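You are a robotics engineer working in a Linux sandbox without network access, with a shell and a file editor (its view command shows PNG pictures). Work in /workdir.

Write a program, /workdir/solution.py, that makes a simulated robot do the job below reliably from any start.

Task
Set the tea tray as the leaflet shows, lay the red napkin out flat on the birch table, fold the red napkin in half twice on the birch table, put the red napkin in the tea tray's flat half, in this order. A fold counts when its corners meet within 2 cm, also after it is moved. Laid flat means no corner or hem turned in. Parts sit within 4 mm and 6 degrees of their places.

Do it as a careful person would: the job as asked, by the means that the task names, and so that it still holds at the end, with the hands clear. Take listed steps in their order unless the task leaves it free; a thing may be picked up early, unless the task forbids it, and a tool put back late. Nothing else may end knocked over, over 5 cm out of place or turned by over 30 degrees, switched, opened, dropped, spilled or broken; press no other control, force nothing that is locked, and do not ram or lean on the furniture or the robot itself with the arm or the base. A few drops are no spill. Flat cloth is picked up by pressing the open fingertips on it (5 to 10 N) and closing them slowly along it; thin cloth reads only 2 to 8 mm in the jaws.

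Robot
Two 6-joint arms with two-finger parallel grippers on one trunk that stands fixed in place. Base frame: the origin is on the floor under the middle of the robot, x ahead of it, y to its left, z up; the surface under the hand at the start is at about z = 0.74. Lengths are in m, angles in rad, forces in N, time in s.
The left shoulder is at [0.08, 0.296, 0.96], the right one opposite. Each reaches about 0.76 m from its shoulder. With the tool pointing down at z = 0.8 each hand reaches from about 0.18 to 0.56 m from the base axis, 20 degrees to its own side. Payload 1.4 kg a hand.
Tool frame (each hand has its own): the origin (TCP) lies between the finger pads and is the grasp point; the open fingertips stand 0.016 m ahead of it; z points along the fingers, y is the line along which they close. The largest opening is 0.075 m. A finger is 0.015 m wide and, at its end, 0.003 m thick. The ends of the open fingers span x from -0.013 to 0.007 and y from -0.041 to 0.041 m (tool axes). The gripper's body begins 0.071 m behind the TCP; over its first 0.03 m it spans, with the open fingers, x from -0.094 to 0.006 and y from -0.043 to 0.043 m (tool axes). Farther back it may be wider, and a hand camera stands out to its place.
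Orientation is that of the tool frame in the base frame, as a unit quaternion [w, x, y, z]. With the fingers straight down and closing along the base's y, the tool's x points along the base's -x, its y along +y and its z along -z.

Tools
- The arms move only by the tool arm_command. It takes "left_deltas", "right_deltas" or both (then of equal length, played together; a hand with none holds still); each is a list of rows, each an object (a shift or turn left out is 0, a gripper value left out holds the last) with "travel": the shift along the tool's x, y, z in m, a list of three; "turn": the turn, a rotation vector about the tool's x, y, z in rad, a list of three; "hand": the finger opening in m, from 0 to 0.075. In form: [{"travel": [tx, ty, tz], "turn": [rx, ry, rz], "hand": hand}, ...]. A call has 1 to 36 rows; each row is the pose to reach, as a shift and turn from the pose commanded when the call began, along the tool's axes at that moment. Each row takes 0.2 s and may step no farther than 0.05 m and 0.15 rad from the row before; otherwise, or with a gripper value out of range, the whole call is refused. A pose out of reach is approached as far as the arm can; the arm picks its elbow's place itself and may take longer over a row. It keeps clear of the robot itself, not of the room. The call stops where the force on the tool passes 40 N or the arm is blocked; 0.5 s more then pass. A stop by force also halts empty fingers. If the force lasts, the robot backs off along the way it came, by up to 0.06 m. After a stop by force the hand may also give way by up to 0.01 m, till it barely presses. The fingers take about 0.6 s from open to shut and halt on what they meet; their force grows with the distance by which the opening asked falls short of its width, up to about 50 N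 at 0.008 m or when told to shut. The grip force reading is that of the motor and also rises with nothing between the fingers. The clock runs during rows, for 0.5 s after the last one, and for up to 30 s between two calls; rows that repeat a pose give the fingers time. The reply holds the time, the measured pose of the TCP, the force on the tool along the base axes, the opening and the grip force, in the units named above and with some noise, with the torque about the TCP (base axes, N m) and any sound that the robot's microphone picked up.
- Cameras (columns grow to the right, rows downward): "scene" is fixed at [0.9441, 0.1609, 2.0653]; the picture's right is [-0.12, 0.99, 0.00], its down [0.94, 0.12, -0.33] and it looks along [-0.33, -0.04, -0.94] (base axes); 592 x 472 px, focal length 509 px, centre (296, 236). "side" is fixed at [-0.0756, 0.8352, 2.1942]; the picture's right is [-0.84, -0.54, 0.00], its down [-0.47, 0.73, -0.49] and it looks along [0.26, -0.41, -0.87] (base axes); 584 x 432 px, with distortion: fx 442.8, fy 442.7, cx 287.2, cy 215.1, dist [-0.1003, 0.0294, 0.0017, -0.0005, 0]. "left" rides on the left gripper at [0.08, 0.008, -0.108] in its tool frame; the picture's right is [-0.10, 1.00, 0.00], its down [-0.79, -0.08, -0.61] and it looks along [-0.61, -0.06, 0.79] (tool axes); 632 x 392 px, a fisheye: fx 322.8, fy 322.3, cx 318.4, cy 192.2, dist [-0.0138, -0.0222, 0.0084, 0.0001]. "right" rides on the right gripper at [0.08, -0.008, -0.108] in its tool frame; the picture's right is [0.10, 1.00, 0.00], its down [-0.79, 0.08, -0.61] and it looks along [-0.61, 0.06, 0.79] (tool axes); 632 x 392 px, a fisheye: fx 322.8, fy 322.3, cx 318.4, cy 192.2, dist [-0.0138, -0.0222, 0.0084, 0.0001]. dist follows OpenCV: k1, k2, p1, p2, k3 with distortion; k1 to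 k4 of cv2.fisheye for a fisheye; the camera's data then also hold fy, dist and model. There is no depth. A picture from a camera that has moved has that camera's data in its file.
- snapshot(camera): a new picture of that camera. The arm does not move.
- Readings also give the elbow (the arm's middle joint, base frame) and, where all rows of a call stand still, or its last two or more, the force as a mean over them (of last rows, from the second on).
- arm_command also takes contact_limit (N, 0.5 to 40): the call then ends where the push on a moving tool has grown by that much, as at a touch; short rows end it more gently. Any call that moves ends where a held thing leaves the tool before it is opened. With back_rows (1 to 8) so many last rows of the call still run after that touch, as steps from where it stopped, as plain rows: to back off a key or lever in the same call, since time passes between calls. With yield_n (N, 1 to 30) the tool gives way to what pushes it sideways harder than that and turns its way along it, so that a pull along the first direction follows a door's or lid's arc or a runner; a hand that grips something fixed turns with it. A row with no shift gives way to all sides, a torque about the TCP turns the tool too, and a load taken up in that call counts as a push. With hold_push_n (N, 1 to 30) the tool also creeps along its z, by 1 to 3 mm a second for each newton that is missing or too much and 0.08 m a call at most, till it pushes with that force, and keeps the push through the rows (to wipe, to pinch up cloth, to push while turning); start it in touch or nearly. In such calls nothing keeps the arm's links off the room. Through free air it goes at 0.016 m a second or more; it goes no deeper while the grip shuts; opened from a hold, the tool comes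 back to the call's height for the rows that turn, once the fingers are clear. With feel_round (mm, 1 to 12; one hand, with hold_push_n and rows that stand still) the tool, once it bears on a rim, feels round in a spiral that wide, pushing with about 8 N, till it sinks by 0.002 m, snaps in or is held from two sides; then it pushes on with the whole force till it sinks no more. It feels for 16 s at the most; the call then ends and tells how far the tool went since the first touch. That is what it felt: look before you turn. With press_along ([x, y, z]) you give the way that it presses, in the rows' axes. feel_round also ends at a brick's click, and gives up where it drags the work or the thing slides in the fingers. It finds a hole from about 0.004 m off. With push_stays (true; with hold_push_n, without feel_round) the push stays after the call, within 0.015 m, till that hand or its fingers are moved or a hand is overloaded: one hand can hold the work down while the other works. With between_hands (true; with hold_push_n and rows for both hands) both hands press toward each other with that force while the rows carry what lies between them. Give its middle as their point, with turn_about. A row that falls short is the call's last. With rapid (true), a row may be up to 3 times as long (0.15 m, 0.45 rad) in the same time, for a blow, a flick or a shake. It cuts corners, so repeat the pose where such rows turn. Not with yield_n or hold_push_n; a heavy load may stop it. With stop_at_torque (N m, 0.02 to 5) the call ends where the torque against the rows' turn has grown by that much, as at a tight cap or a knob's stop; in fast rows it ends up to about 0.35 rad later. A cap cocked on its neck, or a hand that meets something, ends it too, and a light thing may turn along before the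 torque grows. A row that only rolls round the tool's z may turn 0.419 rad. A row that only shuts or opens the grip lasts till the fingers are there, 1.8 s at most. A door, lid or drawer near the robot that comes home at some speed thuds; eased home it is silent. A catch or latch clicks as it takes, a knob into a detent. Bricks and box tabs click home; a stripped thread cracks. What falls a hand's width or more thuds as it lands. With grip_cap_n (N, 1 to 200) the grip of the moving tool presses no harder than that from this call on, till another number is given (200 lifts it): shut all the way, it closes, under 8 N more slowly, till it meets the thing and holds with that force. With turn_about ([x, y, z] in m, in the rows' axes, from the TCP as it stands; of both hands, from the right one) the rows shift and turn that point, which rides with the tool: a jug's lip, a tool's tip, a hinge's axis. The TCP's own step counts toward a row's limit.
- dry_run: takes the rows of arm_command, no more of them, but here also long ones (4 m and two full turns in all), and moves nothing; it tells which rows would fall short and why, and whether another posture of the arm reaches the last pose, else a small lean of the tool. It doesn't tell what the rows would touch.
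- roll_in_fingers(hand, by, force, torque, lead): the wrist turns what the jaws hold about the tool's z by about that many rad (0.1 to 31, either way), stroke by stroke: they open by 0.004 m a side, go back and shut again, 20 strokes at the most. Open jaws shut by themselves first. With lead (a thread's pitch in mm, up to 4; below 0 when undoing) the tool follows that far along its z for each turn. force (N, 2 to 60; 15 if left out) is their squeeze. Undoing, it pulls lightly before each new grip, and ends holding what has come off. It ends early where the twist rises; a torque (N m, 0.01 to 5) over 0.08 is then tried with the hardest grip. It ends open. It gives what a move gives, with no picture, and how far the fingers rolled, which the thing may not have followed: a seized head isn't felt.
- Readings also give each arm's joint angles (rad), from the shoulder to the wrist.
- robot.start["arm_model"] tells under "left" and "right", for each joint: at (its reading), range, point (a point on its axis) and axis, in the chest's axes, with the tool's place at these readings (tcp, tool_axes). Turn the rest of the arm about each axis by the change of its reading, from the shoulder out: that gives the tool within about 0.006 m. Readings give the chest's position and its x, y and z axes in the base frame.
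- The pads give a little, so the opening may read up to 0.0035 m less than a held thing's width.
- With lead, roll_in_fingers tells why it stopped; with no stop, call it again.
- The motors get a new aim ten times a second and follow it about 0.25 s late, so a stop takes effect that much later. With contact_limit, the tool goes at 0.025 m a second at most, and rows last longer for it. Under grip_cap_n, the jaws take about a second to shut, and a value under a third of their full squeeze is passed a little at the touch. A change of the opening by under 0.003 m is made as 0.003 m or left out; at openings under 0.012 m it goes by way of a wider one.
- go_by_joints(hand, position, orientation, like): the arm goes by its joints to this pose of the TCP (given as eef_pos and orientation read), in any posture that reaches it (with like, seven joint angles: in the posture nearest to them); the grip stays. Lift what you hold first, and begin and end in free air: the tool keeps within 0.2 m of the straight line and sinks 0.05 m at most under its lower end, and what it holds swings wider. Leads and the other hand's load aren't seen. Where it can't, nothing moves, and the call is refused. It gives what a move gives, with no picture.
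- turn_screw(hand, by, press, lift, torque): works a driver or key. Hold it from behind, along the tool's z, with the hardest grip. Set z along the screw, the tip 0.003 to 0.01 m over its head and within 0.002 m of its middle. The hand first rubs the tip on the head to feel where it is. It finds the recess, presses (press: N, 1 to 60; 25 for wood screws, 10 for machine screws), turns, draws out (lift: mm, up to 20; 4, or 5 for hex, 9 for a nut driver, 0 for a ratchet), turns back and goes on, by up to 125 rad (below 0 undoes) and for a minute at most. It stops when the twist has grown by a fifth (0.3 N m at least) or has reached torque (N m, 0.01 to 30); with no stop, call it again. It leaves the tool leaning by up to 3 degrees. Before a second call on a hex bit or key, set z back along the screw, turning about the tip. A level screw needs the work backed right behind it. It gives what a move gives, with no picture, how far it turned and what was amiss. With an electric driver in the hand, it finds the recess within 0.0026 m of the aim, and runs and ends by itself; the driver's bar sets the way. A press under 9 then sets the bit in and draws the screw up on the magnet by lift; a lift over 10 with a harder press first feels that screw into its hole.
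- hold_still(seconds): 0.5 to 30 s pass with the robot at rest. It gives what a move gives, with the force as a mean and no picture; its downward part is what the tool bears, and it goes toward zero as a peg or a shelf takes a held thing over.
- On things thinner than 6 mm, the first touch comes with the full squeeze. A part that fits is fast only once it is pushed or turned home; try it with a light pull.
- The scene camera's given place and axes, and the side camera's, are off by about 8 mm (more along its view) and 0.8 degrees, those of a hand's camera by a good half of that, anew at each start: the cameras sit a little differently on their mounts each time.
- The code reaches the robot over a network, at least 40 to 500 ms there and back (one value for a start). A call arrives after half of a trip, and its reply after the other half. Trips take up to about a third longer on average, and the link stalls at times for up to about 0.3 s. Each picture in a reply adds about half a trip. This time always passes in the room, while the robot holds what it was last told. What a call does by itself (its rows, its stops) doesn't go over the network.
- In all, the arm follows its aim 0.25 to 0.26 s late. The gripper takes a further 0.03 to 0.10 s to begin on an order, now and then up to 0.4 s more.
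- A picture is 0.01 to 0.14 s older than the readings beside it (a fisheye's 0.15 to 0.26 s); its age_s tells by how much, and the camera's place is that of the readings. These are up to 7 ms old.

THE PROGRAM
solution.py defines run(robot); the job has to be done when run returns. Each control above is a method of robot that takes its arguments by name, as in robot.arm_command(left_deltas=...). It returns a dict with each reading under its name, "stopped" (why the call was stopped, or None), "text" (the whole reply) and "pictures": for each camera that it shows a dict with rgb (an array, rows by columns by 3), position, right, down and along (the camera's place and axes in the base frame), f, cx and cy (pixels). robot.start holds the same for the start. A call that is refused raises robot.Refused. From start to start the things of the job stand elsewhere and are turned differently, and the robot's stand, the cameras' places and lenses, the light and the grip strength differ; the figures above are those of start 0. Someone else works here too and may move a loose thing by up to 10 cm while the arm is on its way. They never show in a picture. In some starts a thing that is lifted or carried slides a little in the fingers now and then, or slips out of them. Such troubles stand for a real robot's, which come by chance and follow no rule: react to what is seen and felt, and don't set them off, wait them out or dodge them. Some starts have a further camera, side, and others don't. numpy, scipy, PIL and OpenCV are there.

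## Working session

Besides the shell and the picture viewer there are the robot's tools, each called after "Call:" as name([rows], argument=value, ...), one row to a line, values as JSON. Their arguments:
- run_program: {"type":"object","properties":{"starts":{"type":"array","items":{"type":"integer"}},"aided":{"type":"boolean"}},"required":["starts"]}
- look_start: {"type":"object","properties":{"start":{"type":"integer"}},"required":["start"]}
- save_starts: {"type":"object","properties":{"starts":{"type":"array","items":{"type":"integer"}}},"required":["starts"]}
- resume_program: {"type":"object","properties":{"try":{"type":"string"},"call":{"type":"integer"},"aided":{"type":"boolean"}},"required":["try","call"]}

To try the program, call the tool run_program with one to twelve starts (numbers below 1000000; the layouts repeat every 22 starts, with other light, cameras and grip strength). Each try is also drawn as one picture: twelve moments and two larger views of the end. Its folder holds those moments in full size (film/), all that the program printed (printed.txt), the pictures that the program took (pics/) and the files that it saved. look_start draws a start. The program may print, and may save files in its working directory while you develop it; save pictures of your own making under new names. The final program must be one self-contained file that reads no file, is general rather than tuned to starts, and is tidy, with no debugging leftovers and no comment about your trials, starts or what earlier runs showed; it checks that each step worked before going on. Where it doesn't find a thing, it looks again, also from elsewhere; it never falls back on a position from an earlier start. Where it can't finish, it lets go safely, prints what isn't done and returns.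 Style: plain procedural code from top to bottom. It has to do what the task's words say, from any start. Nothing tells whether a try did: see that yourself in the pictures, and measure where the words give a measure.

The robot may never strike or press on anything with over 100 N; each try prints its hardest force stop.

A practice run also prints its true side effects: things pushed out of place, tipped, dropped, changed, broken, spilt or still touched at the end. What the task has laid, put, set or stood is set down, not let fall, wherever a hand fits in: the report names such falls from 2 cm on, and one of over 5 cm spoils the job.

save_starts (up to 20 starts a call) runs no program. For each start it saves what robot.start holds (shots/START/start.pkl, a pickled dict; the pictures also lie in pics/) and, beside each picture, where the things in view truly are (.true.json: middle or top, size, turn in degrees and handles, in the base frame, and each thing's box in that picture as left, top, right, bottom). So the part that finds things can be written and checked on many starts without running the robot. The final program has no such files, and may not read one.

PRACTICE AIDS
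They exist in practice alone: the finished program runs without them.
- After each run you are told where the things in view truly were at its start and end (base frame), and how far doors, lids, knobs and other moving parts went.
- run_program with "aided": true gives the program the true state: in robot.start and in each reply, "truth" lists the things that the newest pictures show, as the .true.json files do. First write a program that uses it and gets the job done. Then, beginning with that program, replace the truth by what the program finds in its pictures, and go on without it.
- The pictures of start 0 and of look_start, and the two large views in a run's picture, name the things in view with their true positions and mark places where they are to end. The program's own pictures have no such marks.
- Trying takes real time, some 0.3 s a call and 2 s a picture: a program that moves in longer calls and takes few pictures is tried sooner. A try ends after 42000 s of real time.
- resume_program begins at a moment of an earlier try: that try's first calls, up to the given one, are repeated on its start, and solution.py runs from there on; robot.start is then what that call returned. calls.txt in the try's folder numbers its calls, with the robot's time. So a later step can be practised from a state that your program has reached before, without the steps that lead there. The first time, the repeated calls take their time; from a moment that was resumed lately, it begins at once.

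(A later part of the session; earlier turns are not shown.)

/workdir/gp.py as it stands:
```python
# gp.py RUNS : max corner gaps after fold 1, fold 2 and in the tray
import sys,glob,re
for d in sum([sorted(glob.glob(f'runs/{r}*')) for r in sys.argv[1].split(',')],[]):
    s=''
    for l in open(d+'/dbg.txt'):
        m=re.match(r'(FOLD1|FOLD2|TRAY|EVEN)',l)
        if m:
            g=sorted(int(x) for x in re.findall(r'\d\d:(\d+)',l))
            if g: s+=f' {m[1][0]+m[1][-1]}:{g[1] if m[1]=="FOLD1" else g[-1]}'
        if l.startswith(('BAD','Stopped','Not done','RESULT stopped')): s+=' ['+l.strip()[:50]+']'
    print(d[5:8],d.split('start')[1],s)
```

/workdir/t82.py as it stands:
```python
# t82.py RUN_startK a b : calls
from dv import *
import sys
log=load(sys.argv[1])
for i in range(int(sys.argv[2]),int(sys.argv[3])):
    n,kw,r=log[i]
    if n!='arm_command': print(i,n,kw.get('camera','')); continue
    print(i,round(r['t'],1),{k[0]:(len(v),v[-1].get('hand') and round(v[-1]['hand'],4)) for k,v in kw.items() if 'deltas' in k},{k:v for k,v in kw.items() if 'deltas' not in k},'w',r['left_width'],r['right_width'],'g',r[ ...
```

Call:
run_program(starts=[330,331,333,334,335,336,337,339,340,341,343,345], aided=true)

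```text
start 330: the program ran to its end; ended at 1090 s after 648 calls; force stops 0; side effects: none; picture: runs/116_start330/film.png
truly, at the start (base frame, m): wooden tea tray middle [0.517, 0.35, 0.751], turned -86.0 degrees; tea cup middle [0.338, 0.543, 0.784], turned 59.0 degrees; mint tea tin middle [0.294, 0.283, 0.778], turned -112.0 degrees; sugar pot middle [0.341, 0.213, 0.77], turned 107.0 degrees; tea infuser middle [0.315, 0.46, 0.775], turned -90.0 degrees; cup lid middle [0.315, 0.37, 0.763], turned -90.0 degrees; sugar pot lid middle [0.285, 0.121, 0.757], turned -139.0 degrees; red napkin middle [0.419, -0.223, 0.756], its own corners [[0.445, -0.117, 0.765], [0.452, -0.229, 0.741], [0.47, -0.364, 0.75], [0.321, -0.166, 0.741]], 35% lying open; birch table top [0.63, 0.17, 0.74], turned -90.0 degrees; tea tray's flat half top [0.522, 0.274, 0.745], turned -86.0 degrees; drying board middle [0.315, 0.34, 0.744], turned -90.0 degrees; tea tray leaflet middle [0.764, 0.271, 0.873], turned -90.0 degrees
truly, at the end (base frame, m): wooden tea tray middle [0.517, 0.35, 0.751], turned -86.0 degrees; tea cup middle [0.456, 0.451, 0.781], turned 38.0 degrees; mint tea tin middle [0.56, 0.493, 0.775], turned -147.0 degrees; sugar pot middle [0.564, 0.414, 0.767], turned 137.0 degrees; tea infuser middle [0.457, 0.451, 0.8], turned -102.0 degrees; cup lid middle [0.456, 0.45, 0.835], turned -84.0 degrees; sugar pot lid middle [0.564, 0.414, 0.791], turned -60.0 degrees; red napkin middle [0.524, 0.277, 0.747], its own corners [[0.455, 0.197, 0.746], [0.459, 0.205, 0.756], [0.45, 0.202, 0.747], [0.45, 0.2, 0.746]], 27% lying open; birch table top [0.63, 0.17, 0.74], turned -90.0 degrees; tea tray's flat half top [0.522, 0.274, 0.745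], turned -86.0 degrees; moisture meter middle [0.25, -0.617, 0.91], turned 90.0 degrees; copper watering jug middle [0.038, -0.681, 0.962], turned -70.0 degrees; drying board middle [0.315, 0.34, 0.744], turned -90.0 degrees; seedling tray middle [0.52, -0.66, 0.934], turned 90.0 degrees

start 331: the program ran to its end; ended at 1196 s after 786 calls; force stops 0; side effects: none; picture: runs/116_start331/film.png
truly, at the start (base frame, m): wooden tea tray middle [0.598, 0.327, 0.751], turned -90.0 degrees; tea cup middle [0.407, 0.533, 0.784], turned 14.0 degrees; mint tea tin middle [0.441, 0.246, 0.778], turned -9.0 degrees; sugar pot middle [0.429, 0.168, 0.77], turned 73.0 degrees; tea infuser middle [0.415, 0.41, 0.775], turned -90.0 degrees; cup lid middle [0.415, 0.32, 0.763], turned -90.0 degrees; sugar pot lid middle [0.392, 0.089, 0.757], turned -18.0 degrees; red napkin middle [0.475, -0.276, 0.756], its own corners [[0.496, -0.176, 0.761], [0.502, -0.27, 0.741], [0.552, -0.415, 0.761], [0.412, -0.248, 0.741]], 36% lying open; birch table top [0.73, 0.12, 0.74], turned -90.0 degrees; tea tray's flat half top [0.598, 0.251, 0.745], turned -90.0 degrees; drying board middle [0.415, 0.29, 0.744], turned -90.0 degrees
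truly, at the end (base frame, m): wooden tea tray middle [0.598, 0.327, 0.751], turned -90.0 degrees; tea cup middle [0.544, 0.43, 0.781], turned -7.0 degrees; mint tea tin middle [0.651, 0.466, 0.775], turned 14.0 degrees; sugar pot middle [0.65, 0.387, 0.767], turned 108.0 degrees; tea infuser middle [0.544, 0.43, 0.8], turned -88.0 degrees; cup lid middle [0.543, 0.43, 0.835], turned -78.0 degrees; sugar pot lid middle [0.65, 0.387, 0.791], turned 23.0 degrees; red napkin middle [0.599, 0.259, 0.748], its own corners [[0.514, 0.195, 0.746], [0.518, 0.199, 0.751], [0.513, 0.197, 0.747], [0.513, 0.198, 0.746]], 27% lying open; birch table top [0.73, 0.12, 0.74], turned -90.0 degrees; tea tray's flat half top [0.598, 0.251, 0.745], turned -90.0 degrees; moisture meter middle [0.35, -0.667, 0.91], turned 90.0 degrees; copper watering jug middle [0.138, -0.731, 0.962], turned -70.0 degrees; drying board middle [0.415, 0.29, 0.744], turned -90.0 degrees; soaking bowl middle [-0.07, -0.68, 0.928], turned 90.0 degrees; seed jar lid middle [0.01, -0.85, 0.984], turned 90.0 degrees; seed jar middle [0.01, -0.85, 0.944], turned 90.0 degrees

start 333: the program ran to its end; ended at 852 s after 503 calls; force stops 0; side effects: none; picture: runs/116_start333/film.png
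truly, at the start (base frame, m): wooden tea tray middle [0.51, 0.28, 0.751], turned -90.0 degrees; tea cup middle [0.337, 0.496, 0.784], turned 13.0 degrees; mint tea tin middle [0.315, 0.234, 0.778], turned -90.0 degrees; sugar pot middle [0.315, 0.154, 0.77], turned -90.0 degrees; tea infuser middle [0.315, 0.41, 0.775], turned -90.0 degrees; cup lid middle [0.35, 0.333, 0.763], turned 3.0 degrees; sugar pot lid middle [0.315, 0.077, 0.757], turned -90.0 degrees; red napkin middle [0.444, -0.316, 0.758], its own corners [[0.508, -0.225, 0.765], [0.483, -0.339, 0.741], [0.423, -0.467, 0.741], [0.383, -0.219, 0.741]], 35% lying open; birch table top [0.63, 0.12, 0.74], turned -90.0 degrees; tea tray's flat half top [0.51, 0.204, 0.745], turned -90.0 degrees; drying board middle [0.315, 0.29, 0.744], turned -90.0 degrees
truly, at the end (base frame, m): wooden tea tray middle [0.51, 0.28, 0.751], turned -90.0 degrees; tea cup middle [0.457, 0.383, 0.781], turned -11.0 degrees; mint tea tin middle [0.562, 0.42, 0.775], turned -33.0 degrees; sugar pot middle [0.562, 0.341, 0.767], turned -41.0 degrees; tea infuser middle [0.456, 0.383, 0.8], turned -102.0 degrees; cup lid middle [0.455, 0.383, 0.835], turned 8.0 degrees; sugar pot lid middle [0.561, 0.341, 0.791], turned -46.0 degrees; red napkin middle [0.517, 0.202, 0.749], its own corners [[0.446, 0.123, 0.746], [0.454, 0.127, 0.754], [0.444, 0.125, 0.747], [0.445, 0.124, 0.746]], 25% lying open; birch table top [0.63, 0.12, 0.74], turned -90.0 degrees; tea tray's flat half top [0.51, 0.204, 0.745], turned -90.0 degrees; moisture meter middle [0.25, -0.667, 0.91], turned 90.0 degrees; copper watering jug middle [0.038, -0.731, 0.962], turned -70.0 degrees; drying board middle [0.315, 0.29, 0.744], turned -90.0 degrees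; seedling tray middle [0.52, -0.71, 0.934], turned 90.0 degrees

start 334: the program ran to its end; ended at 1050 s after 679 calls; force stops 0; side effects: none; picture: runs/116_start334/film.png
truly, at the start (base frame, m): wooden tea tray middle [0.618, 0.302, 0.751], turned -90.0 degrees; tea cup middle [0.437, 0.5, 0.784], turned 177.0 degrees; mint tea tin middle [0.363, 0.216, 0.776], turned -172.0 degrees; sugar pot middle [0.448, 0.142, 0.77], turned 151.0 degrees; tea infuser middle [0.427, 0.395, 0.775], turned 178.0 degrees; cup lid middle [0.415, 0.32, 0.763], turned -90.0 degrees; sugar pot lid middle [0.39, 0.051, 0.757], turned -122.0 degrees; red napkin middle [0.541, -0.257, 0.759], its own corners [[0.582, -0.157, 0.756], [0.591, -0.281, 0.741], [0.547, -0.412, 0.741], [0.438, -0.172, 0.741]], 37% lying open; birch table top [0.73, 0.12, 0.74], turned -90.0 degrees; tea tray's flat half top [0.618, 0.226, 0.745], turned -90.0 degrees; drying board middle [0.415, 0.29, 0.744], turned -90.0 degrees
truly, at the end (base frame, m): wooden tea tray middle [0.614, 0.314, 0.751], turned -92.0 degrees; tea cup middle [0.564, 0.42, 0.781], turned 159.0 degrees; mint tea tin middle [0.671, 0.453, 0.775], turned -100.0 degrees; sugar pot middle [0.669, 0.374, 0.767], turned 176.0 degrees; tea infuser middle [0.564, 0.42, 0.8], turned 174.0 degrees; cup lid middle [0.565, 0.42, 0.835], turned -83.0 degrees; sugar pot lid middle [0.669, 0.374, 0.791], turned -172.0 degrees; red napkin middle [0.616, 0.24, 0.748], its own corners [[0.534, 0.174, 0.746], [0.54, 0.176, 0.754], [0.53, 0.175, 0.747], [0.529, 0.176, 0.746]], 26% lying open; birch table top [0.73, 0.12, 0.74], turned -90.0 degrees; tea tray's flat half top [0.611, 0.238, 0.745], turned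 -92.0 degrees; moisture meter middle [0.35, -0.667, 0.91], turned 90.0 degrees; copper watering jug middle [0.138, -0.731, 0.962], turned -70.0 degrees; drying board middle [0.415, 0.29, 0.744], turned -90.0 degrees; soaking bowl middle [-0.07, -0.68, 0.928], turned 90.0 degrees; seed jar lid middle [0.01, -0.85, 0.984], turned 90.0 degrees; seed jar middle [0.01, -0.85, 0.944], turned 90.0 degrees

start 335: the program ran to its end; ended at 862 s after 541 calls; force stops 0; side effects: none; picture: runs/116_start335/film.png
truly, at the start (base frame, m): wooden tea tray middle [0.61, 0.28, 0.751], turned -90.0 degrees; tea cup middle [0.445, 0.522, 0.784], turned 81.0 degrees; mint tea tin middle [0.431, 0.219, 0.778], turned 89.0 degrees; sugar pot middle [0.395, 0.136, 0.77], turned -2.0 degrees; tea infuser middle [0.454, 0.409, 0.775], turned -5.0 degrees; cup lid middle [0.415, 0.32, 0.763], turned -90.0 degrees; sugar pot lid middle [0.399, 0.028, 0.753], turned -24.0 degrees; red napkin middle [0.483, -0.246, 0.756], its own corners [[0.554, -0.147, 0.747], [0.507, -0.269, 0.74], [0.499, -0.416, 0.741], [0.391, -0.176, 0.741]], 38% lying open; birch table top [0.73, 0.12, 0.74], turned -90.0 degrees; tea tray's flat half top [0.61, 0.204, 0.745], turned -90.0 degrees; drying board middle [0.415, 0.29, 0.744], turned -90.0 degrees
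truly, at the end (base frame, m): wooden tea tray middle [0.61, 0.28, 0.751], turned -90.0 degrees; tea cup middle [0.558, 0.384, 0.781], turned 61.0 degrees; mint tea tin middle [0.663, 0.42, 0.775], turned 112.0 degrees; sugar pot middle [0.661, 0.342, 0.767], turned 23.0 degrees; tea infuser middle [0.557, 0.384, 0.8], turned -12.0 degrees; cup lid middle [0.556, 0.384, 0.835], turned -84.0 degrees; sugar pot lid middle [0.661, 0.343, 0.791], turned 47.0 degrees; red napkin middle [0.613, 0.215, 0.75], its own corners [[0.543, 0.136, 0.746], [0.545, 0.141, 0.75], [0.54, 0.142, 0.747], [0.538, 0.139, 0.746]], 24% lying open; birch table top [0.73, 0.12, 0.74], turned -90.0 degrees; tea tray's flat half top [0.61, 0.204, 0.745], turned -90.0 degrees; moisture meter middle [0.35, -0.667, 0.91], turned 90.0 degrees; copper watering jug middle [0.138, -0.731, 0.962], turned -70.0 degrees; drying board middle [0.415, 0.29, 0.744], turned -90.0 degrees; soaking bowl middle [-0.07, -0.68, 0.928], turned 90.0 degrees; seed jar lid middle [0.01, -0.85, 0.984], turned 90.0 degrees

start 336: the program ran to its end; ended at 1249 s after 688 calls; force stops 0; side effects: none; picture: runs/116_start336/film.png
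truly, at the start (base frame, m): wooden tea tray middle [0.61, 0.33, 0.751], turned -90.0 degrees; tea cup middle [0.418, 0.569, 0.784], turned 83.0 degrees; mint tea tin middle [0.469, 0.303, 0.775], turned 174.0 degrees; sugar pot middle [0.415, 0.204, 0.77], turned -90.0 degrees; tea infuser middle [0.383, 0.462, 0.775], turned -169.0 degrees; cup lid middle [0.362, 0.288, 0.76], turned -29.0 degrees; sugar pot lid middle [0.367, 0.085, 0.754], turned -91.0 degrees; red napkin middle [0.483, -0.253, 0.759], its own corners [[0.546, -0.15, 0.754], [0.513, -0.265, 0.741], [0.499, -0.401, 0.766], [0.389, -0.182, 0.741]], 32% lying open; birch table top [0.73, 0.17, 0.74], turned -90.0 degrees; tea tray's flat half top [0.61, 0.254, 0.745], turned -90.0 degrees; drying board middle [0.415, 0.34, 0.744], turned -90.0 degrees
truly, at the end (base frame, m): wooden tea tray middle [0.61, 0.33, 0.751], turned -90.0 degrees; tea cup middle [0.557, 0.434, 0.781], turned 60.0 degrees; mint tea tin middle [0.664, 0.471, 0.775], turned -170.0 degrees; sugar pot middle [0.663, 0.392, 0.767], turned -70.0 degrees; tea infuser middle [0.557, 0.433, 0.8], turned 179.0 degrees; cup lid middle [0.557, 0.433, 0.835], turned 20.0 degrees; sugar pot lid middle [0.662, 0.392, 0.791], turned 41.0 degrees; red napkin middle [0.609, 0.257, 0.748], its own corners [[0.529, 0.19, 0.746], [0.543, 0.188, 0.761], [0.523, 0.192, 0.757], [0.537, 0.209, 0.755]], 26% lying open; birch table top [0.73, 0.17, 0.74], turned -90.0 degrees; tea tray's flat half top [0.61, 0.254, 0.745], turned -90.0 degrees; moisture meter middle [0.35, -0.617, 0.91], turned 90.0 degrees; copper watering jug middle [0.138, -0.681, 0.962], turned -70.0 degrees; drying board middle [0.415, 0.34, 0.744], turned -90.0 degrees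; soaking bowl middle [-0.07, -0.63, 0.928], turned 90.0 degrees; seed jar lid middle [0.01, -0.8, 0.984], turned 90.0 degrees; seed jar middle [0.01, -0.8, 0.944], turned 90.0 degrees

start 337: the program ran to its end; ended at 1245 s after 763 calls; force stops 0; side effects: none; picture: runs/116_start337/film.png
truly, at the start (base frame, m): wooden tea tray middle [0.664, 0.275, 0.751], turned -96.0 degrees; tea cup middle [0.444, 0.467, 0.784], turned -176.0 degrees; mint tea tin middle [0.41, 0.175, 0.775], turned -36.0 degrees; sugar pot middle [0.465, 0.104, 0.77], turned -90.0 degrees; tea infuser middle [0.406, 0.366, 0.771], turned 122.0 degrees; cup lid middle [0.468, 0.256, 0.763], turned -102.0 degrees; sugar pot lid middle [0.448, -0.021, 0.754], turned 94.0 degrees; red napkin middle [0.521, -0.326, 0.76], its own corners [[0.564, -0.22, 0.749], [0.545, -0.319, 0.741], [0.542, -0.467, 0.778], [0.465, -0.266, 0.741]], 32% lying open; birch table top [0.78, 0.07, 0.74], turned -90.0 degrees; tea tray's flat half top [0.656, 0.199, 0.745], turned -96.0 degrees; drying board middle [0.465, 0.24, 0.744], turned -90.0 degrees
truly, at the end (base frame, m): wooden tea tray middle [0.664, 0.275, 0.751], turned -96.0 degrees; tea cup middle [0.624, 0.384, 0.781], turned 169.0 degrees; mint tea tin middle [0.73, 0.409, 0.775], turned 43.0 degrees; sugar pot middle [0.724, 0.331, 0.767], turned -62.0 degrees; tea infuser middle [0.624, 0.384, 0.8], turned 119.0 degrees; cup lid middle [0.624, 0.383, 0.835], turned -90.0 degrees; sugar pot lid middle [0.725, 0.331, 0.791], turned -179.0 degrees; red napkin middle [0.471, -0.129, 0.743], its own corners [[0.405, -0.208, 0.741], [0.402, -0.2, 0.747], [0.397, -0.2, 0.742], [0.399, -0.198, 0.741]],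 27% lying open; birch table top [0.78, 0.07, 0.74], turned -90.0 degrees; tea tray's flat half top [0.656, 0.199, 0.745], turned -96.0 degrees; moisture meter middle [0.4, -0.717, 0.91], turned 90.0 degrees; copper watering jug middle [0.188, -0.781, 0.962], turned -70.0 degrees; soaking bowl middle [-0.02, -0.73, 0.928], turned 90.0 degrees; drying board middle [0.465, 0.24, 0.744], turned -90.0 degrees

start 339: the program ran to its end; ended at 1936 s after 1069 calls; force stops 0; side effects: none; picture: runs/116_start339/film.png
truly, at the start (base frame, m): wooden tea tray middle [0.502, 0.376, 0.751], turned -91.0 degrees; tea cup middle [0.284, 0.558, 0.784], turned 169.0 degrees; mint tea tin middle [0.285, 0.292, 0.778], turned 147.0 degrees; sugar pot middle [0.276, 0.215, 0.77], turned 24.0 degrees; tea infuser middle [0.315, 0.46, 0.775], turned -90.0 degrees; cup lid middle [0.266, 0.382, 0.761], turned -172.0 degrees; sugar pot lid middle [0.315, 0.127, 0.757], turned -90.0 degrees; red napkin middle [0.469, -0.253, 0.758], its own corners [[0.477, -0.165, 0.764], [0.503, -0.249, 0.741], [0.531, -0.391, 0.741], [0.34, -0.208, 0.741]], 36% lying open; birch table top [0.63, 0.17, 0.74], turned -90.0 degrees; tea tray's flat half top [0.501, 0.3, 0.745], turned -91.0 degrees; drying board middle [0.315, 0.34, 0.744], turned -90.0 degrees
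truly, at the end (base frame, m): wooden tea tray middle [0.502, 0.377, 0.751], turned -91.0 degrees; tea cup middle [0.451, 0.48, 0.781], turned 130.0 degrees; mint tea tin middle [0.557, 0.515, 0.775], turned 112.0 degrees; sugar pot middle [0.554, 0.438, 0.767], turned 103.0 degrees; tea infuser middle [0.452, 0.48, 0.8], turned -98.0 degrees; cup lid middle [0.451, 0.48, 0.835], turned -110.0 degrees; sugar pot lid middle [0.553, 0.439, 0.791], turned -42.0 degrees; red napkin middle [0.503, 0.303, 0.748], its own corners [[0.43, 0.229, 0.746], [0.427, 0.23, 0.746], [0.429, 0.232, 0.747], [0.439, 0.226, 0.748]], 26% lying open; birch table top [0.63, 0.17, 0.74], turned -90.0 degrees; tea tray's flat half top [0.501, 0.3, 0.745], turned -91.0 degrees; moisture meter middle [0.25, -0.617, 0.91], turned 90.0 degrees; copper watering jug middle [0.038, -0.681, 0.962], turned -70.0 degrees; drying board middle [0.315, 0.34, 0.744], turned -90.0 degrees; seedling tray middle [0.52, -0.66, 0.934], turned 90.0 degrees

start 340: the program ran to its end; ended at 1337 s after 672 calls; force stops 0; side effects: none; picture: runs/116_start340/film.png
truly, at the start (base frame, m): wooden tea tray middle [0.51, 0.38, 0.751], turned -90.0 degrees; tea cup middle [0.261, 0.623, 0.781], turned 161.0 degrees; mint tea tin middle [0.265, 0.33, 0.776], turned 120.0 degrees; sugar pot middle [0.368, 0.233, 0.767], turned -83.0 degrees; tea infuser middle [0.371, 0.626, 0.772], turned -72.0 degrees; cup lid middle [0.267, 0.42, 0.761], turned 122.0 degrees; sugar pot lid middle [0.294, 0.174, 0.757], turned -114.0 degrees; red napkin middle [0.37, -0.21, 0.757], its own corners [[0.397, -0.118, 0.757], [0.402, -0.218, 0.741], [0.412, -0.364, 0.741], [0.248, -0.178, 0.741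]], 37% lying open; birch table top [0.63, 0.22, 0.74], turned -90.0 degrees; tea tray's flat half top [0.51, 0.304, 0.745], turned -90.0 degrees; drying board middle [0.315, 0.39, 0.744], turned -90.0 degrees
truly, at the end (base frame, m): wooden tea tray middle [0.51, 0.38, 0.751], turned -90.0 degrees; tea cup middle [0.46, 0.484, 0.781], turned 71.0 degrees; mint tea tin middle [0.563, 0.521, 0.775], turned 151.0 degrees; sugar pot middle [0.561, 0.441, 0.767], turned -55.0 degrees; tea infuser middle [0.46, 0.484, 0.8], turned -97.0 degrees; cup lid middle [0.46, 0.484, 0.835], turned 164.0 degrees; sugar pot lid middle [0.56, 0.441, 0.791], turned -41.0 degrees; red napkin middle [0.51, 0.301, 0.748], its own corners [[0.439, 0.222, 0.746], [0.445, 0.226, 0.75], [0.437, 0.225, 0.748], [0.437, 0.224, 0.747]], 26% lying open; birch table top [0.63, 0.22, 0.74], turned -90.0 degrees; tea tray's flat half top [0.51, 0.304, 0.745], turned -90.0 degrees; moisture meter middle [0.25, -0.567, 0.91], turned 90.0 degrees; copper watering jug middle [0.038, -0.631, 0.962], turned -70.0 degrees; drying board middle [0.315, 0.39, 0.744], turned -90.0 degrees; seedling tray middle [0.52, -0.61, 0.934], turned 90.0 degrees; soaking bowl middle [-0.17, -0.58, 0.928], turned 90.0 degrees; seed jar lid middle [-0.09, -0.75, 0.984], turned 90.0 degrees

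start 341: the program ran to its end; ended at 786 s after 522 calls; force stops 0; side effects: none; picture: runs/116_start341/film.png
truly, at the start (base frame, m): wooden tea tray middle [0.612, 0.294, 0.751], turned -97.0 degrees; tea cup middle [0.397, 0.529, 0.784], turned -122.0 degrees; mint tea tin middle [0.415, 0.234, 0.778], turned -90.0 degrees; sugar pot middle [0.365, 0.141, 0.768], turned -120.0 degrees; tea infuser middle [0.385, 0.414, 0.775], turned -2.0 degrees; cup lid middle [0.425, 0.322, 0.763], turned 83.0 degrees; sugar pot lid middle [0.361, 0.062, 0.753], turned 37.0 degrees; red napkin middle [0.515, -0.267, 0.757], its own corners [[0.525, -0.186, 0.763], [0.566, -0.271, 0.741], [0.558, -0.402, 0.741], [0.401, -0.204, 0.741]], 37% lying open; birch table top [0.73, 0.12, 0.74], turned -90.0 degrees; tea tray's flat half top [0.603, 0.218, 0.745], turned -97.0 degrees; drying board middle [0.415, 0.29, 0.744], turned -90.0 degrees
truly, at the end (base frame, m): wooden tea tray middle [0.612, 0.294, 0.751], turned -97.0 degrees; tea cup middle [0.573, 0.403, 0.781], turned -144.0 degrees; mint tea tin middle [0.682, 0.427, 0.775], turned -67.0 degrees; sugar pot middle [0.673, 0.349, 0.767], turned -75.0 degrees; tea infuser middle [0.473, 0.378, 0.769], turned 55.0 degrees; cup lid middle [0.425, 0.322, 0.763], turned 83.0 degrees; sugar pot lid middle [0.673, 0.35, 0.791], turned 31.0 degrees; red napkin middle [0.515, -0.267, 0.757], its own corners [[0.525, -0.186, 0.763], [0.566, -0.271, 0.741], [0.558, -0.402, 0.741], [0.401, -0.204, 0.741]], 37% lying open; birch table top [0.73, 0.12, 0.74], turned -90.0 degrees; tea tray's flat half top [0.603, 0.218, 0.745], turned -97.0 degrees; moisture meter middle [0.35, -0.667, 0.91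], turned 90.0 degrees; copper watering jug middle [0.138, -0.731, 0.962], turned -70.0 degrees; drying board middle [0.415, 0.29, 0.744], turned -90.0 degrees; soaking bowl middle [-0.07, -0.68, 0.928], turned 90.0 degrees

start 343: the program ran to its end; ended at 1009 s after 584 calls; force stops 0; side effects: none; picture: runs/116_start343/film.png
truly, at the start (base frame, m): wooden tea tray middle [0.569, 0.284, 0.751], turned -89.0 degrees; tea cup middle [0.348, 0.529, 0.784], turned -12.0 degrees; mint tea tin middle [0.327, 0.224, 0.778], turned -50.0 degrees; sugar pot middle [0.365, 0.154, 0.77], turned -90.0 degrees; tea infuser middle [0.397, 0.416, 0.775], turned -113.0 degrees; cup lid middle [0.375, 0.31, 0.763], turned 5.0 degrees; sugar pot lid middle [0.365, 0.077, 0.757], turned -90.0 degrees; red napkin middle [0.477, -0.283, 0.757], its own corners [[0.556, -0.195, 0.752], [0.523, -0.302, 0.741], [0.476, -0.438, 0.761], [0.379, -0.205, 0.741]], 37% lying open; birch table top [0.68, 0.12, 0.74], turned -90.0 degrees; tea tray's flat half top [0.569, 0.207, 0.745], turned -89.0 degrees; drying board middle [0.365, 0.29, 0.744], turned -90.0 degrees
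truly, at the end (base frame, m): wooden tea tray middle [0.568, 0.289, 0.751], turned -89.0 degrees; tea cup middle [0.514, 0.392, 0.781], turned -41.0 degrees; mint tea tin middle [0.619, 0.428, 0.775], turned 8.0 degrees; sugar pot middle [0.62, 0.35, 0.767], turned -61.0 degrees; tea infuser middle [0.514, 0.392, 0.8], turned -122.0 degrees; cup lid middle [0.513, 0.391, 0.835], turned 14.0 degrees; sugar pot lid middle [0.62, 0.35, 0.791], turned -50.0 degrees; red napkin middle [0.585, 0.222, 0.749], its own corners [[0.507, 0.15, 0.746], [0.503, 0.164, 0.748], [0.506, 0.158, 0.747], [0.506, 0.154, 0.746]], 26% lying open; birch table top [0.68, 0.12, 0.74], turned -90.0 degrees; tea tray's flat half top [0.569, 0.212, 0.745], turned -89.0 degrees; moisture meter middle [0.3, -0.667, 0.91], turned 90.0 degrees; copper watering jug middle [0.088, -0.731, 0.962], turned -70.0 degrees; drying board middle [0.365, 0.29, 0.744], turned -90.0 degrees; soaking bowl middle [-0.12, -0.68, 0.928], turned 90.0 degrees; seedling tray middle [0.57, -0.71, 0.934], turned 90.0 degrees

start 345: the program ran to its end; ended at 646 s after 379 calls; force stops 0; side effects: none; picture: runs/116_start345/film.png
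truly, at the start (base frame, m): wooden tea tray middle [0.521, 0.302, 0.751], turned -89.0 degrees; tea cup middle [0.311, 0.53, 0.784], turned -168.0 degrees; mint tea tin middle [0.315, 0.234, 0.778], turned -90.0 degrees; sugar pot middle [0.315, 0.154, 0.77], turned -90.0 degrees; tea infuser middle [0.28, 0.407, 0.775], turned -37.0 degrees; cup lid middle [0.279, 0.306, 0.763], turned -10.0 degrees; sugar pot lid middle [0.315, 0.077, 0.757], turned -90.0 degrees; red napkin middle [0.459, -0.304, 0.758], its own corners [[0.457, -0.199, 0.761], [0.507, -0.289, 0.741], [0.547, -0.42, 0.741], [0.343, -0.276, 0.741]], 34% lying open; birch table top [0.63, 0.12, 0.74], turned -90.0 degrees; tea tray's flat half top [0.523, 0.226, 0.745], turned -89.0 degrees; drying board middle [0.315, 0.29, 0.744], turned -90.0 degrees
truly, at the end (base frame, m): wooden tea tray middle [0.695, 0.244, 0.751], turned -116.0 degrees; tea cup middle [0.31, 0.198, 0.78], turned 123.0 degrees; mint tea tin middle [0.804, 0.347, 0.775], turned -58.0 degrees; sugar pot middle [0.769, 0.276, 0.767], turned -65.0 degrees; tea infuser middle [0.2, 0.391, 0.775], turned -34.0 degrees; cup lid middle [0.206, 0.29, 0.763], turned -7.0 degrees; sugar pot lid middle [0.768, 0.276, 0.791], turned -70.0 degrees; red napkin middle [0.459, -0.304, 0.758], its own corners [[0.457, -0.199, 0.761], [0.507, -0.289, 0.741], [0.547, -0.42, 0.741], [0.343, -0.276, 0.741]], 34% lying open; birch table top [0.63, 0.12, 0.74], turned -90.0 degrees; tea tray's flat half top [0.662, 0.175, 0.745], turned -116.0 degrees; moisture meter middle [0.25, -0.667, 0.91], turned 90.0 degrees; drying board middle [0.242, 0.277, 0.744], turned -86.0 degrees; copper watering jug middle [0.038, -0.731, 0.962], turned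 -70.0 degrees; seedling tray middle [0.52, -0.71, 0.934], turned 90.0 degrees; soaking bowl middle [-0.17, -0.68, 0.928], turned 90.0 degrees
```

```bash
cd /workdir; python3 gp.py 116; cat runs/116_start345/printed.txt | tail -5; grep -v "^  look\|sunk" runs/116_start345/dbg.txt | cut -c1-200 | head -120
```

```text
116 330  F1:16 F2:13 TY:14
116 331  F1:9 F2:5 TY:7
116 333  F1:17 F2:10 TY:12
116 334  F1:14 F2:14 TY:13
116 335  F1:7 F2:8 TY:8
116 336  F1:26 F2:34 TY:22
116 337  F1:25 F2:11 TY:11 TY:11 TY:11 TY:11 [Stopped: the napkin could not be brought into the ]
116 339  F1:46 [BAD first fold] F1:21 F2:16 TY:12
116 340  F1:6 F2:6 TY:8
116 341  [Stopped: the tea infuser could not be set in its p]
116 343  F1:9 F2:4 TY:14
116 345  [Stopped: the tea cup could not be set in its place]
table [ 0.6255  0.1137 -0.0031] 0.984
board [ 0.309   0.2857 -0.0044] 0.8295454545454546
tray [0.5167 0.2962 0.0169] 1.0
calibration [0.96 0.6  0.7  0.72 0.81 0.89 0.39 0.94 0.88 0.87 0.91 0.83 0.56 0.49 0.92 0.92] {'table': array([ 0.6374,  0.1186, -0.0016]), 'board': array([ 0.3223,  0.2911, -0.0021]), 'tray': array([
        0.0003,  0.0014, -0.0001]), 'right': array([ 0.0033, -0.0233,  0.0376, -0.0587,  0.0114, -0.0187,  0.0418,  0.0301,  0.0213,  0.0001, -0.003 , -0.0014,  0.007 , -0.0101,  0.0002,  0.0031, -0.0
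        0.0147,  0.0036, -0.002 ]), 'scene': array([-0.0037,  0.0041, -0.0063, -0.004 , -0.0013,  0.0009]), 'side': array([0., 0., 0., 0., 0., 0.])}
== mint tea tin 65.4
  plan mint tea tin [0.94 1.  ] [ 20. -44.]
    loose [0.3225 0.2326 0.7764] 0.3 0.84 ([0.315, 0.234, 0.778], 0)
  plan mint tea tin [0.94 1.  ] [ 20. -44.]
    loose [0.3229 0.2327 0.7768] 0.3 0.76 ([0.315, 0.234, 0.778], 0)
    loose [0.323  0.2327 0.7772] 0.5 0.74 ([0.315, 0.234, 0.778], 0)
  gripped 0.0475 ([0.314, 0.233, 0.778], 0)
    held [13.   0.6 43.9] [-19.5   0. ] [0.61 0.61 0.58]
    held [17.3 -0.8 51.2] [-22.4   0.4] [0.33 0.39 0.71]
  over [ 9.1 -1.3 29.5] 2.9 ([0.58, 0.443, 0.805], 2)
    held [17.6 -0.9 51.2] [-22.4   0.4] [0.7  0.77 0.76]
  over [-4.6  0.4 19.3] 1.2 ([0.565, 0.444, 0.795], 1)
    held [17.4 -1.2 51.1] [-22.4   0.4] [0.68 0.73 0.75]
  over [ 1.3 -0.1 15.9] 0.2 ([0.571, 0.443, 0.791], 1)
    held [17.7 -1.1 51.2] [-22.4   0.4] [0.66 0.73 0.7 ]
  over [-0.7  0.8 14.2] 0.1 ([0.569, 0.444, 0.79], 1)
    held [17.4 -0.9 50.8] [-22.4   0.4] [0.72 0.79 0.7 ]
  over [ 1.   0.5 14.4] 0.1 ([0.571, 0.444, 0.79], 1)
    held [18.6 -1.1 50.4] [-23.2   0.7] [0.53 0.7  0.7 ]
  over [-0.1  0.1 -0.1] 0.8 ([0.57, 0.444, 0.775], 1)
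    seated? [-0.1  0.3 -0.4] 0.4 0.76 ([0.571, 0.444, 0.775], 0)
  SET ([0.571, 0.444, 0.775], 0)
== sugar pot 154.5
  plan sugar pot [0.97 0.22] [ 15. -45.]
    loose [0.3221 0.1518 0.7702] 0.3 0.75 ([0.315, 0.154, 0.77], 0)
  plan sugar pot [0.97 0.22] [ 15. -45.]
    loose [0.3219 0.1516 0.7705] 0.1 0.73 ([0.315, 0.154, 0.77], 0)
    loose [0.3221 0.1496 0.7704] 0.2 0.66 ([0.315, 0.154, 0.77], 0)
  gripped 0.0412 ([0.315, 0.154, 0.77], 0)
    held [ 8.   0.6 37. ] [-14.6   0.1] [0.65 0.67 0.71]
    held [ 7.9 -0.3 36.9] [-14.4  -0. ] [0.7  0.71 0.7 ]
  over [ 6.1 -6.1 34.6] 1.0 ([0.577, 0.358, 0.802], 1)
    held [ 7.6 -0.4 36.9] [-14.5  -0.1] [0.76 0.75 0.75]
  over [-3.4  0.1 20.2] 1.0 ([0.568, 0.365, 0.788], 2)
    held [ 7.5 -0.3 37. ] [-14.4  -0. ] [0.75 0.72 0.73]
  over [ 0.8  0.  16.6] 0.4 ([0.572, 0.364, 0.784], 1)
  !! 121 212.0 stopped in row 6 (left hand): th (contact)
    held [ 7.8 -0.3 37. ] [-14.3  -0.1] [0.7  0.69 0.69]
  over [ 0.1 -0.2 -0.2] 0.5 ([0.571, 0.364, 0.767], 0)
    seated? [-1.5 -0.1  0.7] 0.2 0.89 ([0.571, 0.364, 0.767], 0)
  SET ([0.571, 0.364, 0.767], 0)
== sugar pot lid 222.7
  plan sugar pot lid [0.63 1.  ] [ 20. -41.]
    loose [0.3215 0.0743 0.7566] 0.1 0.76 ([0.315, 0.077, 0.757], 0)
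  plan sugar pot lid [0.61 1.  ] [ 20. -41.]
    loose [0.3216 0.0743 0.7564] 0.1 0.69 ([0.315, 0.077, 0.757], 0)
    loose [0.3218 0.074  0.7564] 0.1 0.67 ([0.315, 0.077, 0.757], 0)
  gripped 0.0416 ([0.315, 0.077, 0.757], 0)
    held [ 5.7  0.4 24.8] [-19.6   0. ] [0.51 0.59 0.63]
    held [ 5.  -0.3 24.9] [-20.4   0.3] [0.44 0.55 0.57]
  over [ 8.4 -6.4 32.5] 1.4 ([0.579, 0.358, 0.824], 2)
    held [ 5.1 -0.5 25. ] [-20.4   0.3] [0.58 0.59 0.57]
  over [-3.9  0.3 18. ] 1.0 ([0.567, 0.365, 0.81], 1)
    held [ 5.  -0.5 25. ] [-20.4   0.3] [0.57 0.59 0.61]
  over [-1.4 -0.  12.8] 0.2 ([0.569, 0.364, 0.804], 1)
    held [ 4.9 -0.5 25. ] [-20.4   0.3] [0.58 0.53 0.54]
  over [ 1.1  0.8 11.6] 0.3 ([0.572, 0.365, 0.803], 1)
    held [ 4.9 -0.4 25.1] [-20.5   0.3] [0.56 0.56 0.5 ]
  over [-0.3 -0.2 12.9] 0.4 ([0.57, 0.364, 0.804], 1)
    held [ 4.7 -0.5 25. ] [-20.5   0.3] [0.55 0.55 0.56]
  over [ 0.3 -0.4 -0.5] 0.3 ([0.571, 0.364, 0.791], 0)
    seated? [-0.6 -0.5  0.3] 2.5 0.72 ([0.571, 0.364, 0.791], 0)
  SET ([0.571, 0.364, 0.791], 0)
== tea cup 304.7
  plan tea cup [1. 1.] [15. 42.]
    loose [0.3189 0.5299 0.7844] 0.4 0.54 ([0.311, 0.53, 0.784], 0)
  plan tea cup [1. 1.] [15. 42.]
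    loose [0.3192 0.5303 0.7842] 0.5 0.64 ([0.311, 0.53, 0.784], 0)
    loose [0.3191 0.5306 0.7845] 0.6 0.64 ([0.311, 0.53, 0.784], 0)
  gripped 0.055 ([0.313, 0.53, 0.784], 0)
    held [11.1 -1.1 51.3] [-14.8  -0.1] [0.63 0.73 0.73]
  tray moved? [ 0.5905  0.2735 -0.1264] [0.5308 0.3006 0.0183] 0.4301675977653631
    held [11.3 -1.  51.4] [-14.7  -0.1] [0.27 0.28 0.3 ]
  over [-9.8  3.8 33.9] 2.1 ([0.458, 0.413, 0.794], 4)
  tray moved? [ 0.5874  0.2743 -0.1288] [0.5308 0.3006 0.0183] 0.267515923566879
    held [11.4 -1.2 51.4] [-14.7  -0.1] [0.27 0.29 0.29]
  over [-11.1   0.8  21.1] 2.0 ([0.457, 0.41, 0.781], 4)
  tray moved? [ 0.5896  0.2743 -0.1385] [0.5308 0.3006 0.0183] 0.4342105263157895
    held [11.5 -0.9 51.5] [-14.7  -0.1] [0.27 0.27 0.4 ]
  over [-7.6  0.8 16.5] 1.2 ([0.46, 0.41, 0.777], 3)
  tray moved? [ 0.5953  0.2737 -0.1527] [0.5308 0.3006 0.0183] 0.42857142857142855
    held [11.5 -1.  51.4] [-14.8  -0.1] [0.25 0.25 0.4 ]
  over [-0.2  0.4 16.1] 0.5 ([0.467, 0.41, 0.777], 3)
  !! 222 370.2 stopped in row 4 (left hand): th (contact)
  tray moved? [ 0.5956  0.2747 -0.1581] [0.5308 0.3006 0.0183] 0.3935483870967742
    held [11.5 -0.8 51.3] [-14.8  -0.1] [0.26 0.26 0.4 ]
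  over [-0.6  1.4 17. ] 0.5 ([0.467, 0.41, 0.777], 2)
  tray moved? [ 0.5981  0.2746 -0.1483] [0.5308 0.3006 0.0183] 0.4971751412429379
    held [11.5 -1.  51.3] [-14.9  -0.2] [0.32 0.31 0.34]
  over [-3.4  0.5 34.3] 0.7 ([0.465, 0.409, 0.794], 3)
  tray moved? [ 0.5987  0.2738 -0.1511] [0.5308 0.3006 0.0183] 0.4
    held [11.5 -0.7 51.3] [-14.9  -0.2] [0.25 0.25 0.44]
  over [-3.   0.4 20. ] 0.5 ([0.465, 0.409, 0.78], 3)
  tray moved? [ 0.5953  0.2745 -0.1519] [0.5308 0.3006 0.0183] 0.43312101910828027
    held [11.5 -1.  51.2] [-14.9  -0.2] [0.26 0.27 0.37]
  over [-0.9 -0.2 16.9] 0.4 ([0.467, 0.409, 0.777], 2)
  !! 239 399.9 stopped in row 4 (left hand): th (contact)
  tray moved? [ 0.5964  0.2751 -0.1691] [0.5308 0.3006 0.0183] 0.3525641025641026
    held [11.4 -1.2 51.1] [-15.   -0.2] [0.26 0.26 0.38]
  over [-0.9  0.2 17.3] 0.2 ([0.467, 0.409, 0.777], 2)
  tray moved? [ 0.5977  0.274  -0.1497] [0.5308 0.3006 0.0183] 0.5555555555555556
    held [11.5 -0.8 51.1] [-14.9  -0.2] [0.24 0.27 0.32]
  over [-83.3  19.4  37.2] 0.4 ([0.466, 0.407, 0.795], 2)
  tray moved? [ 0.649   0.2532 -0.3002] [ 0.5976  0.2743 -0.1498] 0.4934210526315789
    held [11.7 -1.2 51.2] [-14.9  -0.2] [0.25 0.24 0.33]
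  over [-13.8   3.5  21.6] 2.7 ([0.536, 0.393, 0.78], 6)
  tray moved? [ 0.6535  0.252  -0.3103] [ 0.5976  0.2743 -0.1498] 0.6387096774193548
    held [11.7 -0.9 51.2] [-14.9  -0.2] [0.23 0.25 0.32]
  over [-82.7  19.1  19.7] 1.4 ([0.542, 0.392, 0.778], 4)
  !! 256 431.2 ["left hand out of reach, approached as far as the arm can: row 5 (row 5: the arm can't take that pose from this posture; short by 0.009 m and 0.0 rad)"]
  !! 257 432.4 ["left hand out of reach, approached as far as the arm can: row 2 (row 2: the arm can't take that pose from this posture; short by 0.009 m and 0.017 rad)"]
  !! 259 434.9 ["left hand out of reach, approached as far as the arm can: row 2 (row 2: the arm can't take that pose from this posture; short by 0.007 m and 0.0 rad)"]
  aside 1.06 [0.333 0.481 0.748]
  tray moved? [ 0.7246  0.2402 -0.4436] [ 0.6536  0.2523 -0.3115] 0.6056338028169014
```

View /workdir/runs/116_start345/film.png

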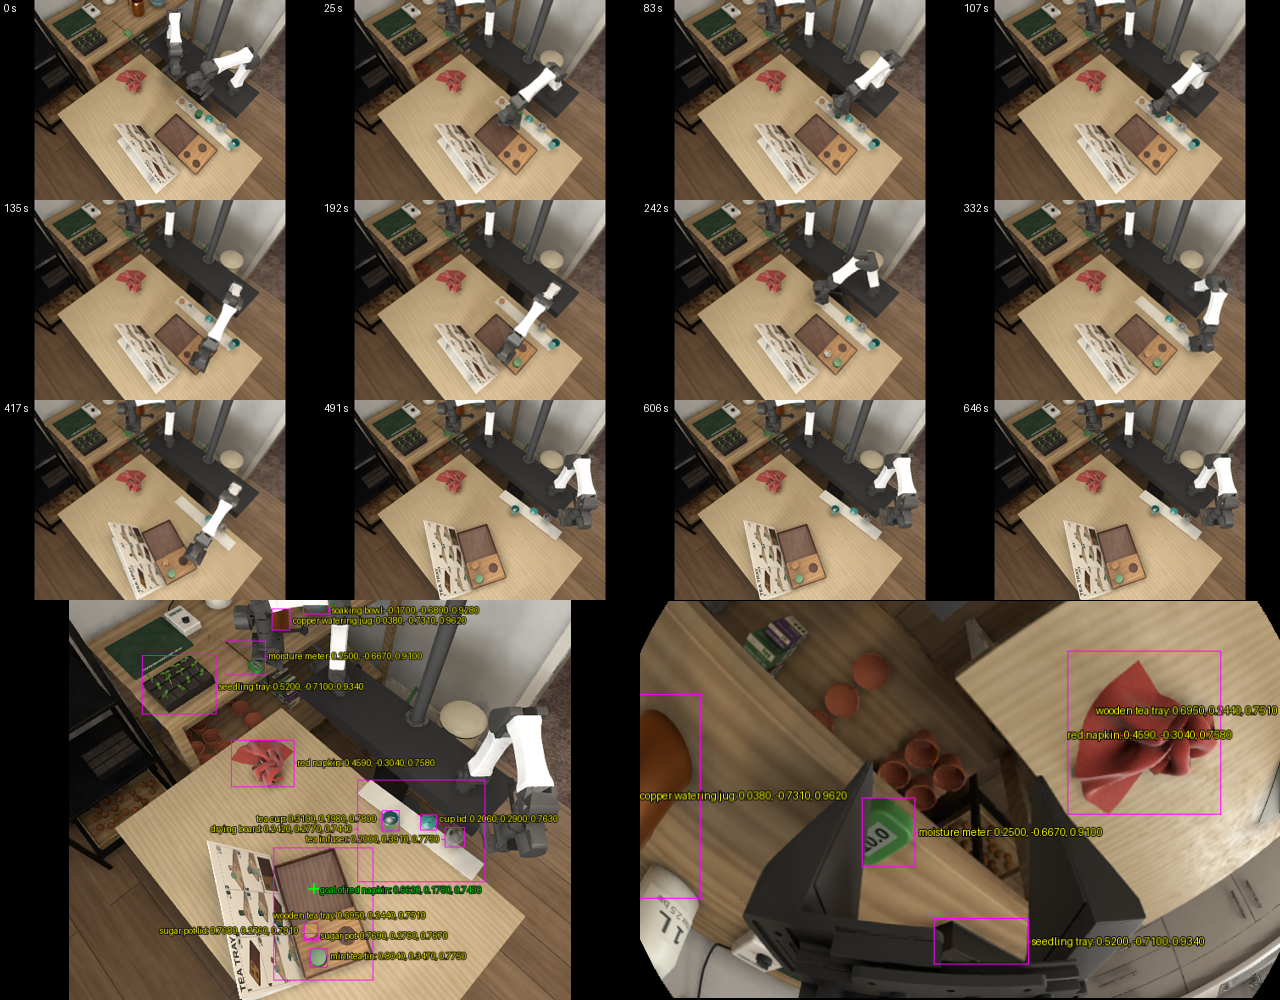

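```bash
cd /workdir && cat t102.py; sed -n 275,290p src/d_parts.py; grep -n "== tea cup" -A32 runs/116_start345/dbg.txt | cut -c1-170 | head -40; python3 t82.py 116_start345 196 212
```

```text
# t102.py RUN_startK a b name: left pictures in calls a..b with the part overlay (state after)
from dv import *
import sys
run=sys.argv[1]; log=load(run); K=calls(run); ims=[];L=[]; name=sys.argv[4]
for c in K:
    if int(sys.argv[2])<=c<=int(sys.argv[3]) and log[c][0]=='snapshot':
        w=state(run,c); v=view_at(w,log,c); nxt=[k for k in K if k>c][0]; w2=state(run,nxt)
        v=dict(v,pose=w2['local']['left']@v['pose']) if v['name']=='left' else v
        im=np.uint8(255*(v['rgb']/255)**.8)
        t=v['truth'].get(name); ims.append(im[20:,130:510].copy()); L.append(f"{c} {t and (t['centre'],t['tilt'])}")
sheet(ims,'a',4,.85,L)
    sigma = (0.002, 0.0007, 0.002, (2 if short else 0.5) * DEG, 3 * DEG)
    fits = [fit_part(w, name, [view], tip @ held, (0.0005, 0.0005, 0.0005, 0.2 * DEG, 0.4 * DEG)),
            fit_part(w, name, [view], tip @ held, (0.0015, 0.001, 0.0015, 2 * DEG, 2 * DEG)),
            best_pose(w, name, [view], frames, sigma, tip @ held)]
    shares = np.array([share for _, share in fits])
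    w["parts"][name] = fits[np.argmax(np.maximum(shares, (0.25, 0, 0)) - (0, 0.1, 0.24))][0]
    w["held"][hand] = name, inverse(tip) @ w["parts"][name]
    print("    held", np.round(w["held"][hand][1][:3, 3] * 1000, 1), np.round(w["held"][hand][1][:2, 2] / DEG, 1), np.round(shares, 2))  #DBG


def goal_of(w, name):
    """Where a part belongs, and how deep it goes in."""
    if name in RECESSES:
        return on_table(w["places"]["tray"]) @ pose(RECESSES[name][:2] + (TRAY_FLOOR,)), TRAY_INSERT - TRAY_FLOOR
    below, sinks = PARTS[name]["on"], PARTS[name]["sinks"]
    return pose(apply(w["parts"][below], UP * (height(below) - sinks))), sinks
120:== tea cup 304.7
121-  plan tea cup [1. 1.] [15. 42.]
122-  look 187 [  0.82 296.     0.71  36.  ] [-0.3 -0.8 -2.8 -0.7  2.   3.2  0.   0.6  1.3 -0.  -0. ]
123-    loose [0.3189 0.5299 0.7844] 0.4 0.54 ([0.311, 0.53, 0.784], 0)
124-  plan tea cup [1. 1.] [15. 42.]
125-    sunk [-0.2 -0.5 -2.2]
126-  look 192 [  0.84 307.     0.69  33.  ] [ 0.5 -1.  -2.8  1.5  2.6  1.9  0.1  0.4  0.6  0.  -0. ]
127-    loose [0.3192 0.5303 0.7842] 0.5 0.64 ([0.311, 0.53, 0.784], 0)
128-    sunk [-0.4 -0.2  0. ]
129-  look 196 [  0.83 276.     0.62  24.  ] [ 0.1 -2.  -3.5  7.   1.4  2.1  0.2  0.3  0.  -0.  -0.2]
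130-    loose [0.3191 0.5306 0.7845] 0.6 0.64 ([0.311, 0.53, 0.784], 0)
131-    sunk [ 1.7 -0.1  0.3]
132-  gripped 0.055 ([0.313, 0.53, 0.784], 0)
133-  look 204 [  0.85 304.     0.64  29.  ] [ 0.7 -2.  -3.   8.1  2.3  0.1  0.   0.2  0.9 -0.  -0.1]
134-    held [11.1 -1.1 51.3] [-14.8  -0.1] [0.63 0.73 0.73]
135-  tray moved? [ 0.5905  0.2735 -0.1264] [0.5308 0.3006 0.0183] 0.4301675977653631
136-  look 208 [ 0.12 15.    0.44 12.  ] [-1.1 -1.7 -1.   3.7  4.4  9.9  0.2  0.3  0.1  0.   0. ]
137-    held [11.3 -1.  51.4] [-14.7  -0.1] [0.27 0.28 0.3 ]
138-  over [-9.8  3.8 33.9] 2.1 ([0.458, 0.413, 0.794], 4)
139-    sunk [-9.3  0.5 -0.2]
140-  tray moved? [ 0.5874  0.2743 -0.1288] [0.5308 0.3006 0.0183] 0.267515923566879
141-  look 213 [ 0.17 23.    0.56 15.  ] [-1.5  1.  -0.3  0.8 -0.8  4.8 -0.1  0.2  0.5  0.   0. ]
142-    held [11.4 -1.2 51.4] [-14.7  -0.1] [0.27 0.29 0.29]
143-  over [-11.1   0.8  21.1] 2.0 ([0.457, 0.41, 0.781], 4)
144-    sunk [-6.3  0.3  2.4]
145-  tray moved? [ 0.5896  0.2743 -0.1385] [0.5308 0.3006 0.0183] 0.4342105263157895
146-  look 217 [ 0.18 24.    0.52 14.  ] [-1.   0.9 -0.5  1.   2.   7.  -0.1  0.2  0.5  0.   0. ]
147-    held [11.5 -0.9 51.5] [-14.7  -0.1] [0.27 0.27 0.4 ]
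148-  over [-7.6  0.8 16.5] 1.2 ([0.46, 0.41, 0.777], 3)
149-    sunk [0.2 0.4 1.7]
150-  tray moved? [ 0.5953  0.2737 -0.1527] [0.5308 0.3006 0.0183] 0.42857142857142855
151-  look 221 [ 0.16 20.    0.52 14.  ] [-2.6  0.1 -1.2 -0.1  2.2 10.8  0.   0.4  0.6 -0.   0.1]
152-    held [11.5 -1.  51.4] [-14.8  -0.1] [0.25 0.25 0.4 ]
--
215:== tea cup 479.1
216-  plan tea cup [0.94 1.  ] [ 50. -54.]
217-  look 288 [  0.82 177.     0.47  43.  ] [ 0.2  2.3 -2.6  7.7 -1.2  2.4 -0.3 -0.2 -1.3  0.  -0. ]
218:== tea cup 484.6
219-  look 294 [ 0.57 16.    0.12 15.  ] [  0.9   0.1   0.6  -5.8   2.8 -19.5  -0.2  -0.3   0.2   0.    0. ]
220-  look 298 [ 0.    0.    0.42 66.  ] [-0.1 -0.9  0.7 -1.   2.  -0.9  0.   0.   0.   0.   0. ]
196 snapshot left
197 327.5 {'l': (3, None)} {'contact_limit': 15} w 0.0746 0.075 g 0.1 0.1 F [-2.7, 0.0, 1.5] [-0.3, -1.2, -0.1] None 
198 hold_still 
199 hold_still 
200 332.0 {'l': (2, 0.0)} {'grip_cap_n': 30} w 0.055 0.075 g 30.6 0.1 F [-0.3, 0.2, -0.6] [-1.4, -0.3, 0.4] None 
201 333.4 {'l': (3, None)} {} w 0.055 0.075 g 30.4 0.1 F [0.2, 0.5, -4.8] [0.0, 0.5, -0.5] None 
202 hold_still 
203 hold_still 
204 snapshot left
205 341.0 {'l': (10, None)} {} w 0.0547 0.075 g 31.8 0.1 F [-10.8, -1.2, -0.7] [0.6, 0.2, 0.4] None 
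206 hold_still 
207 hold_still 
208 snapshot left
209 347.9 {'l': (3, None)} {} w 0.0546 0.075 g 31.9 0.1 F [-1.6, 0.9, 2.6] [0.0, 1.0, 0.6] None 
210 349.3 {'l': (3, None)} {} w 0.0546 0.075 g 31.8 0.1 F [-2.2, 0.3, 2.3] [-0.2, -0.6, 1.0] None 
211 hold_still 
```

```bash
cd /workdir && python3 t102.py 116_start345 196 240 "tea cup"
```

```text
(no output)
```

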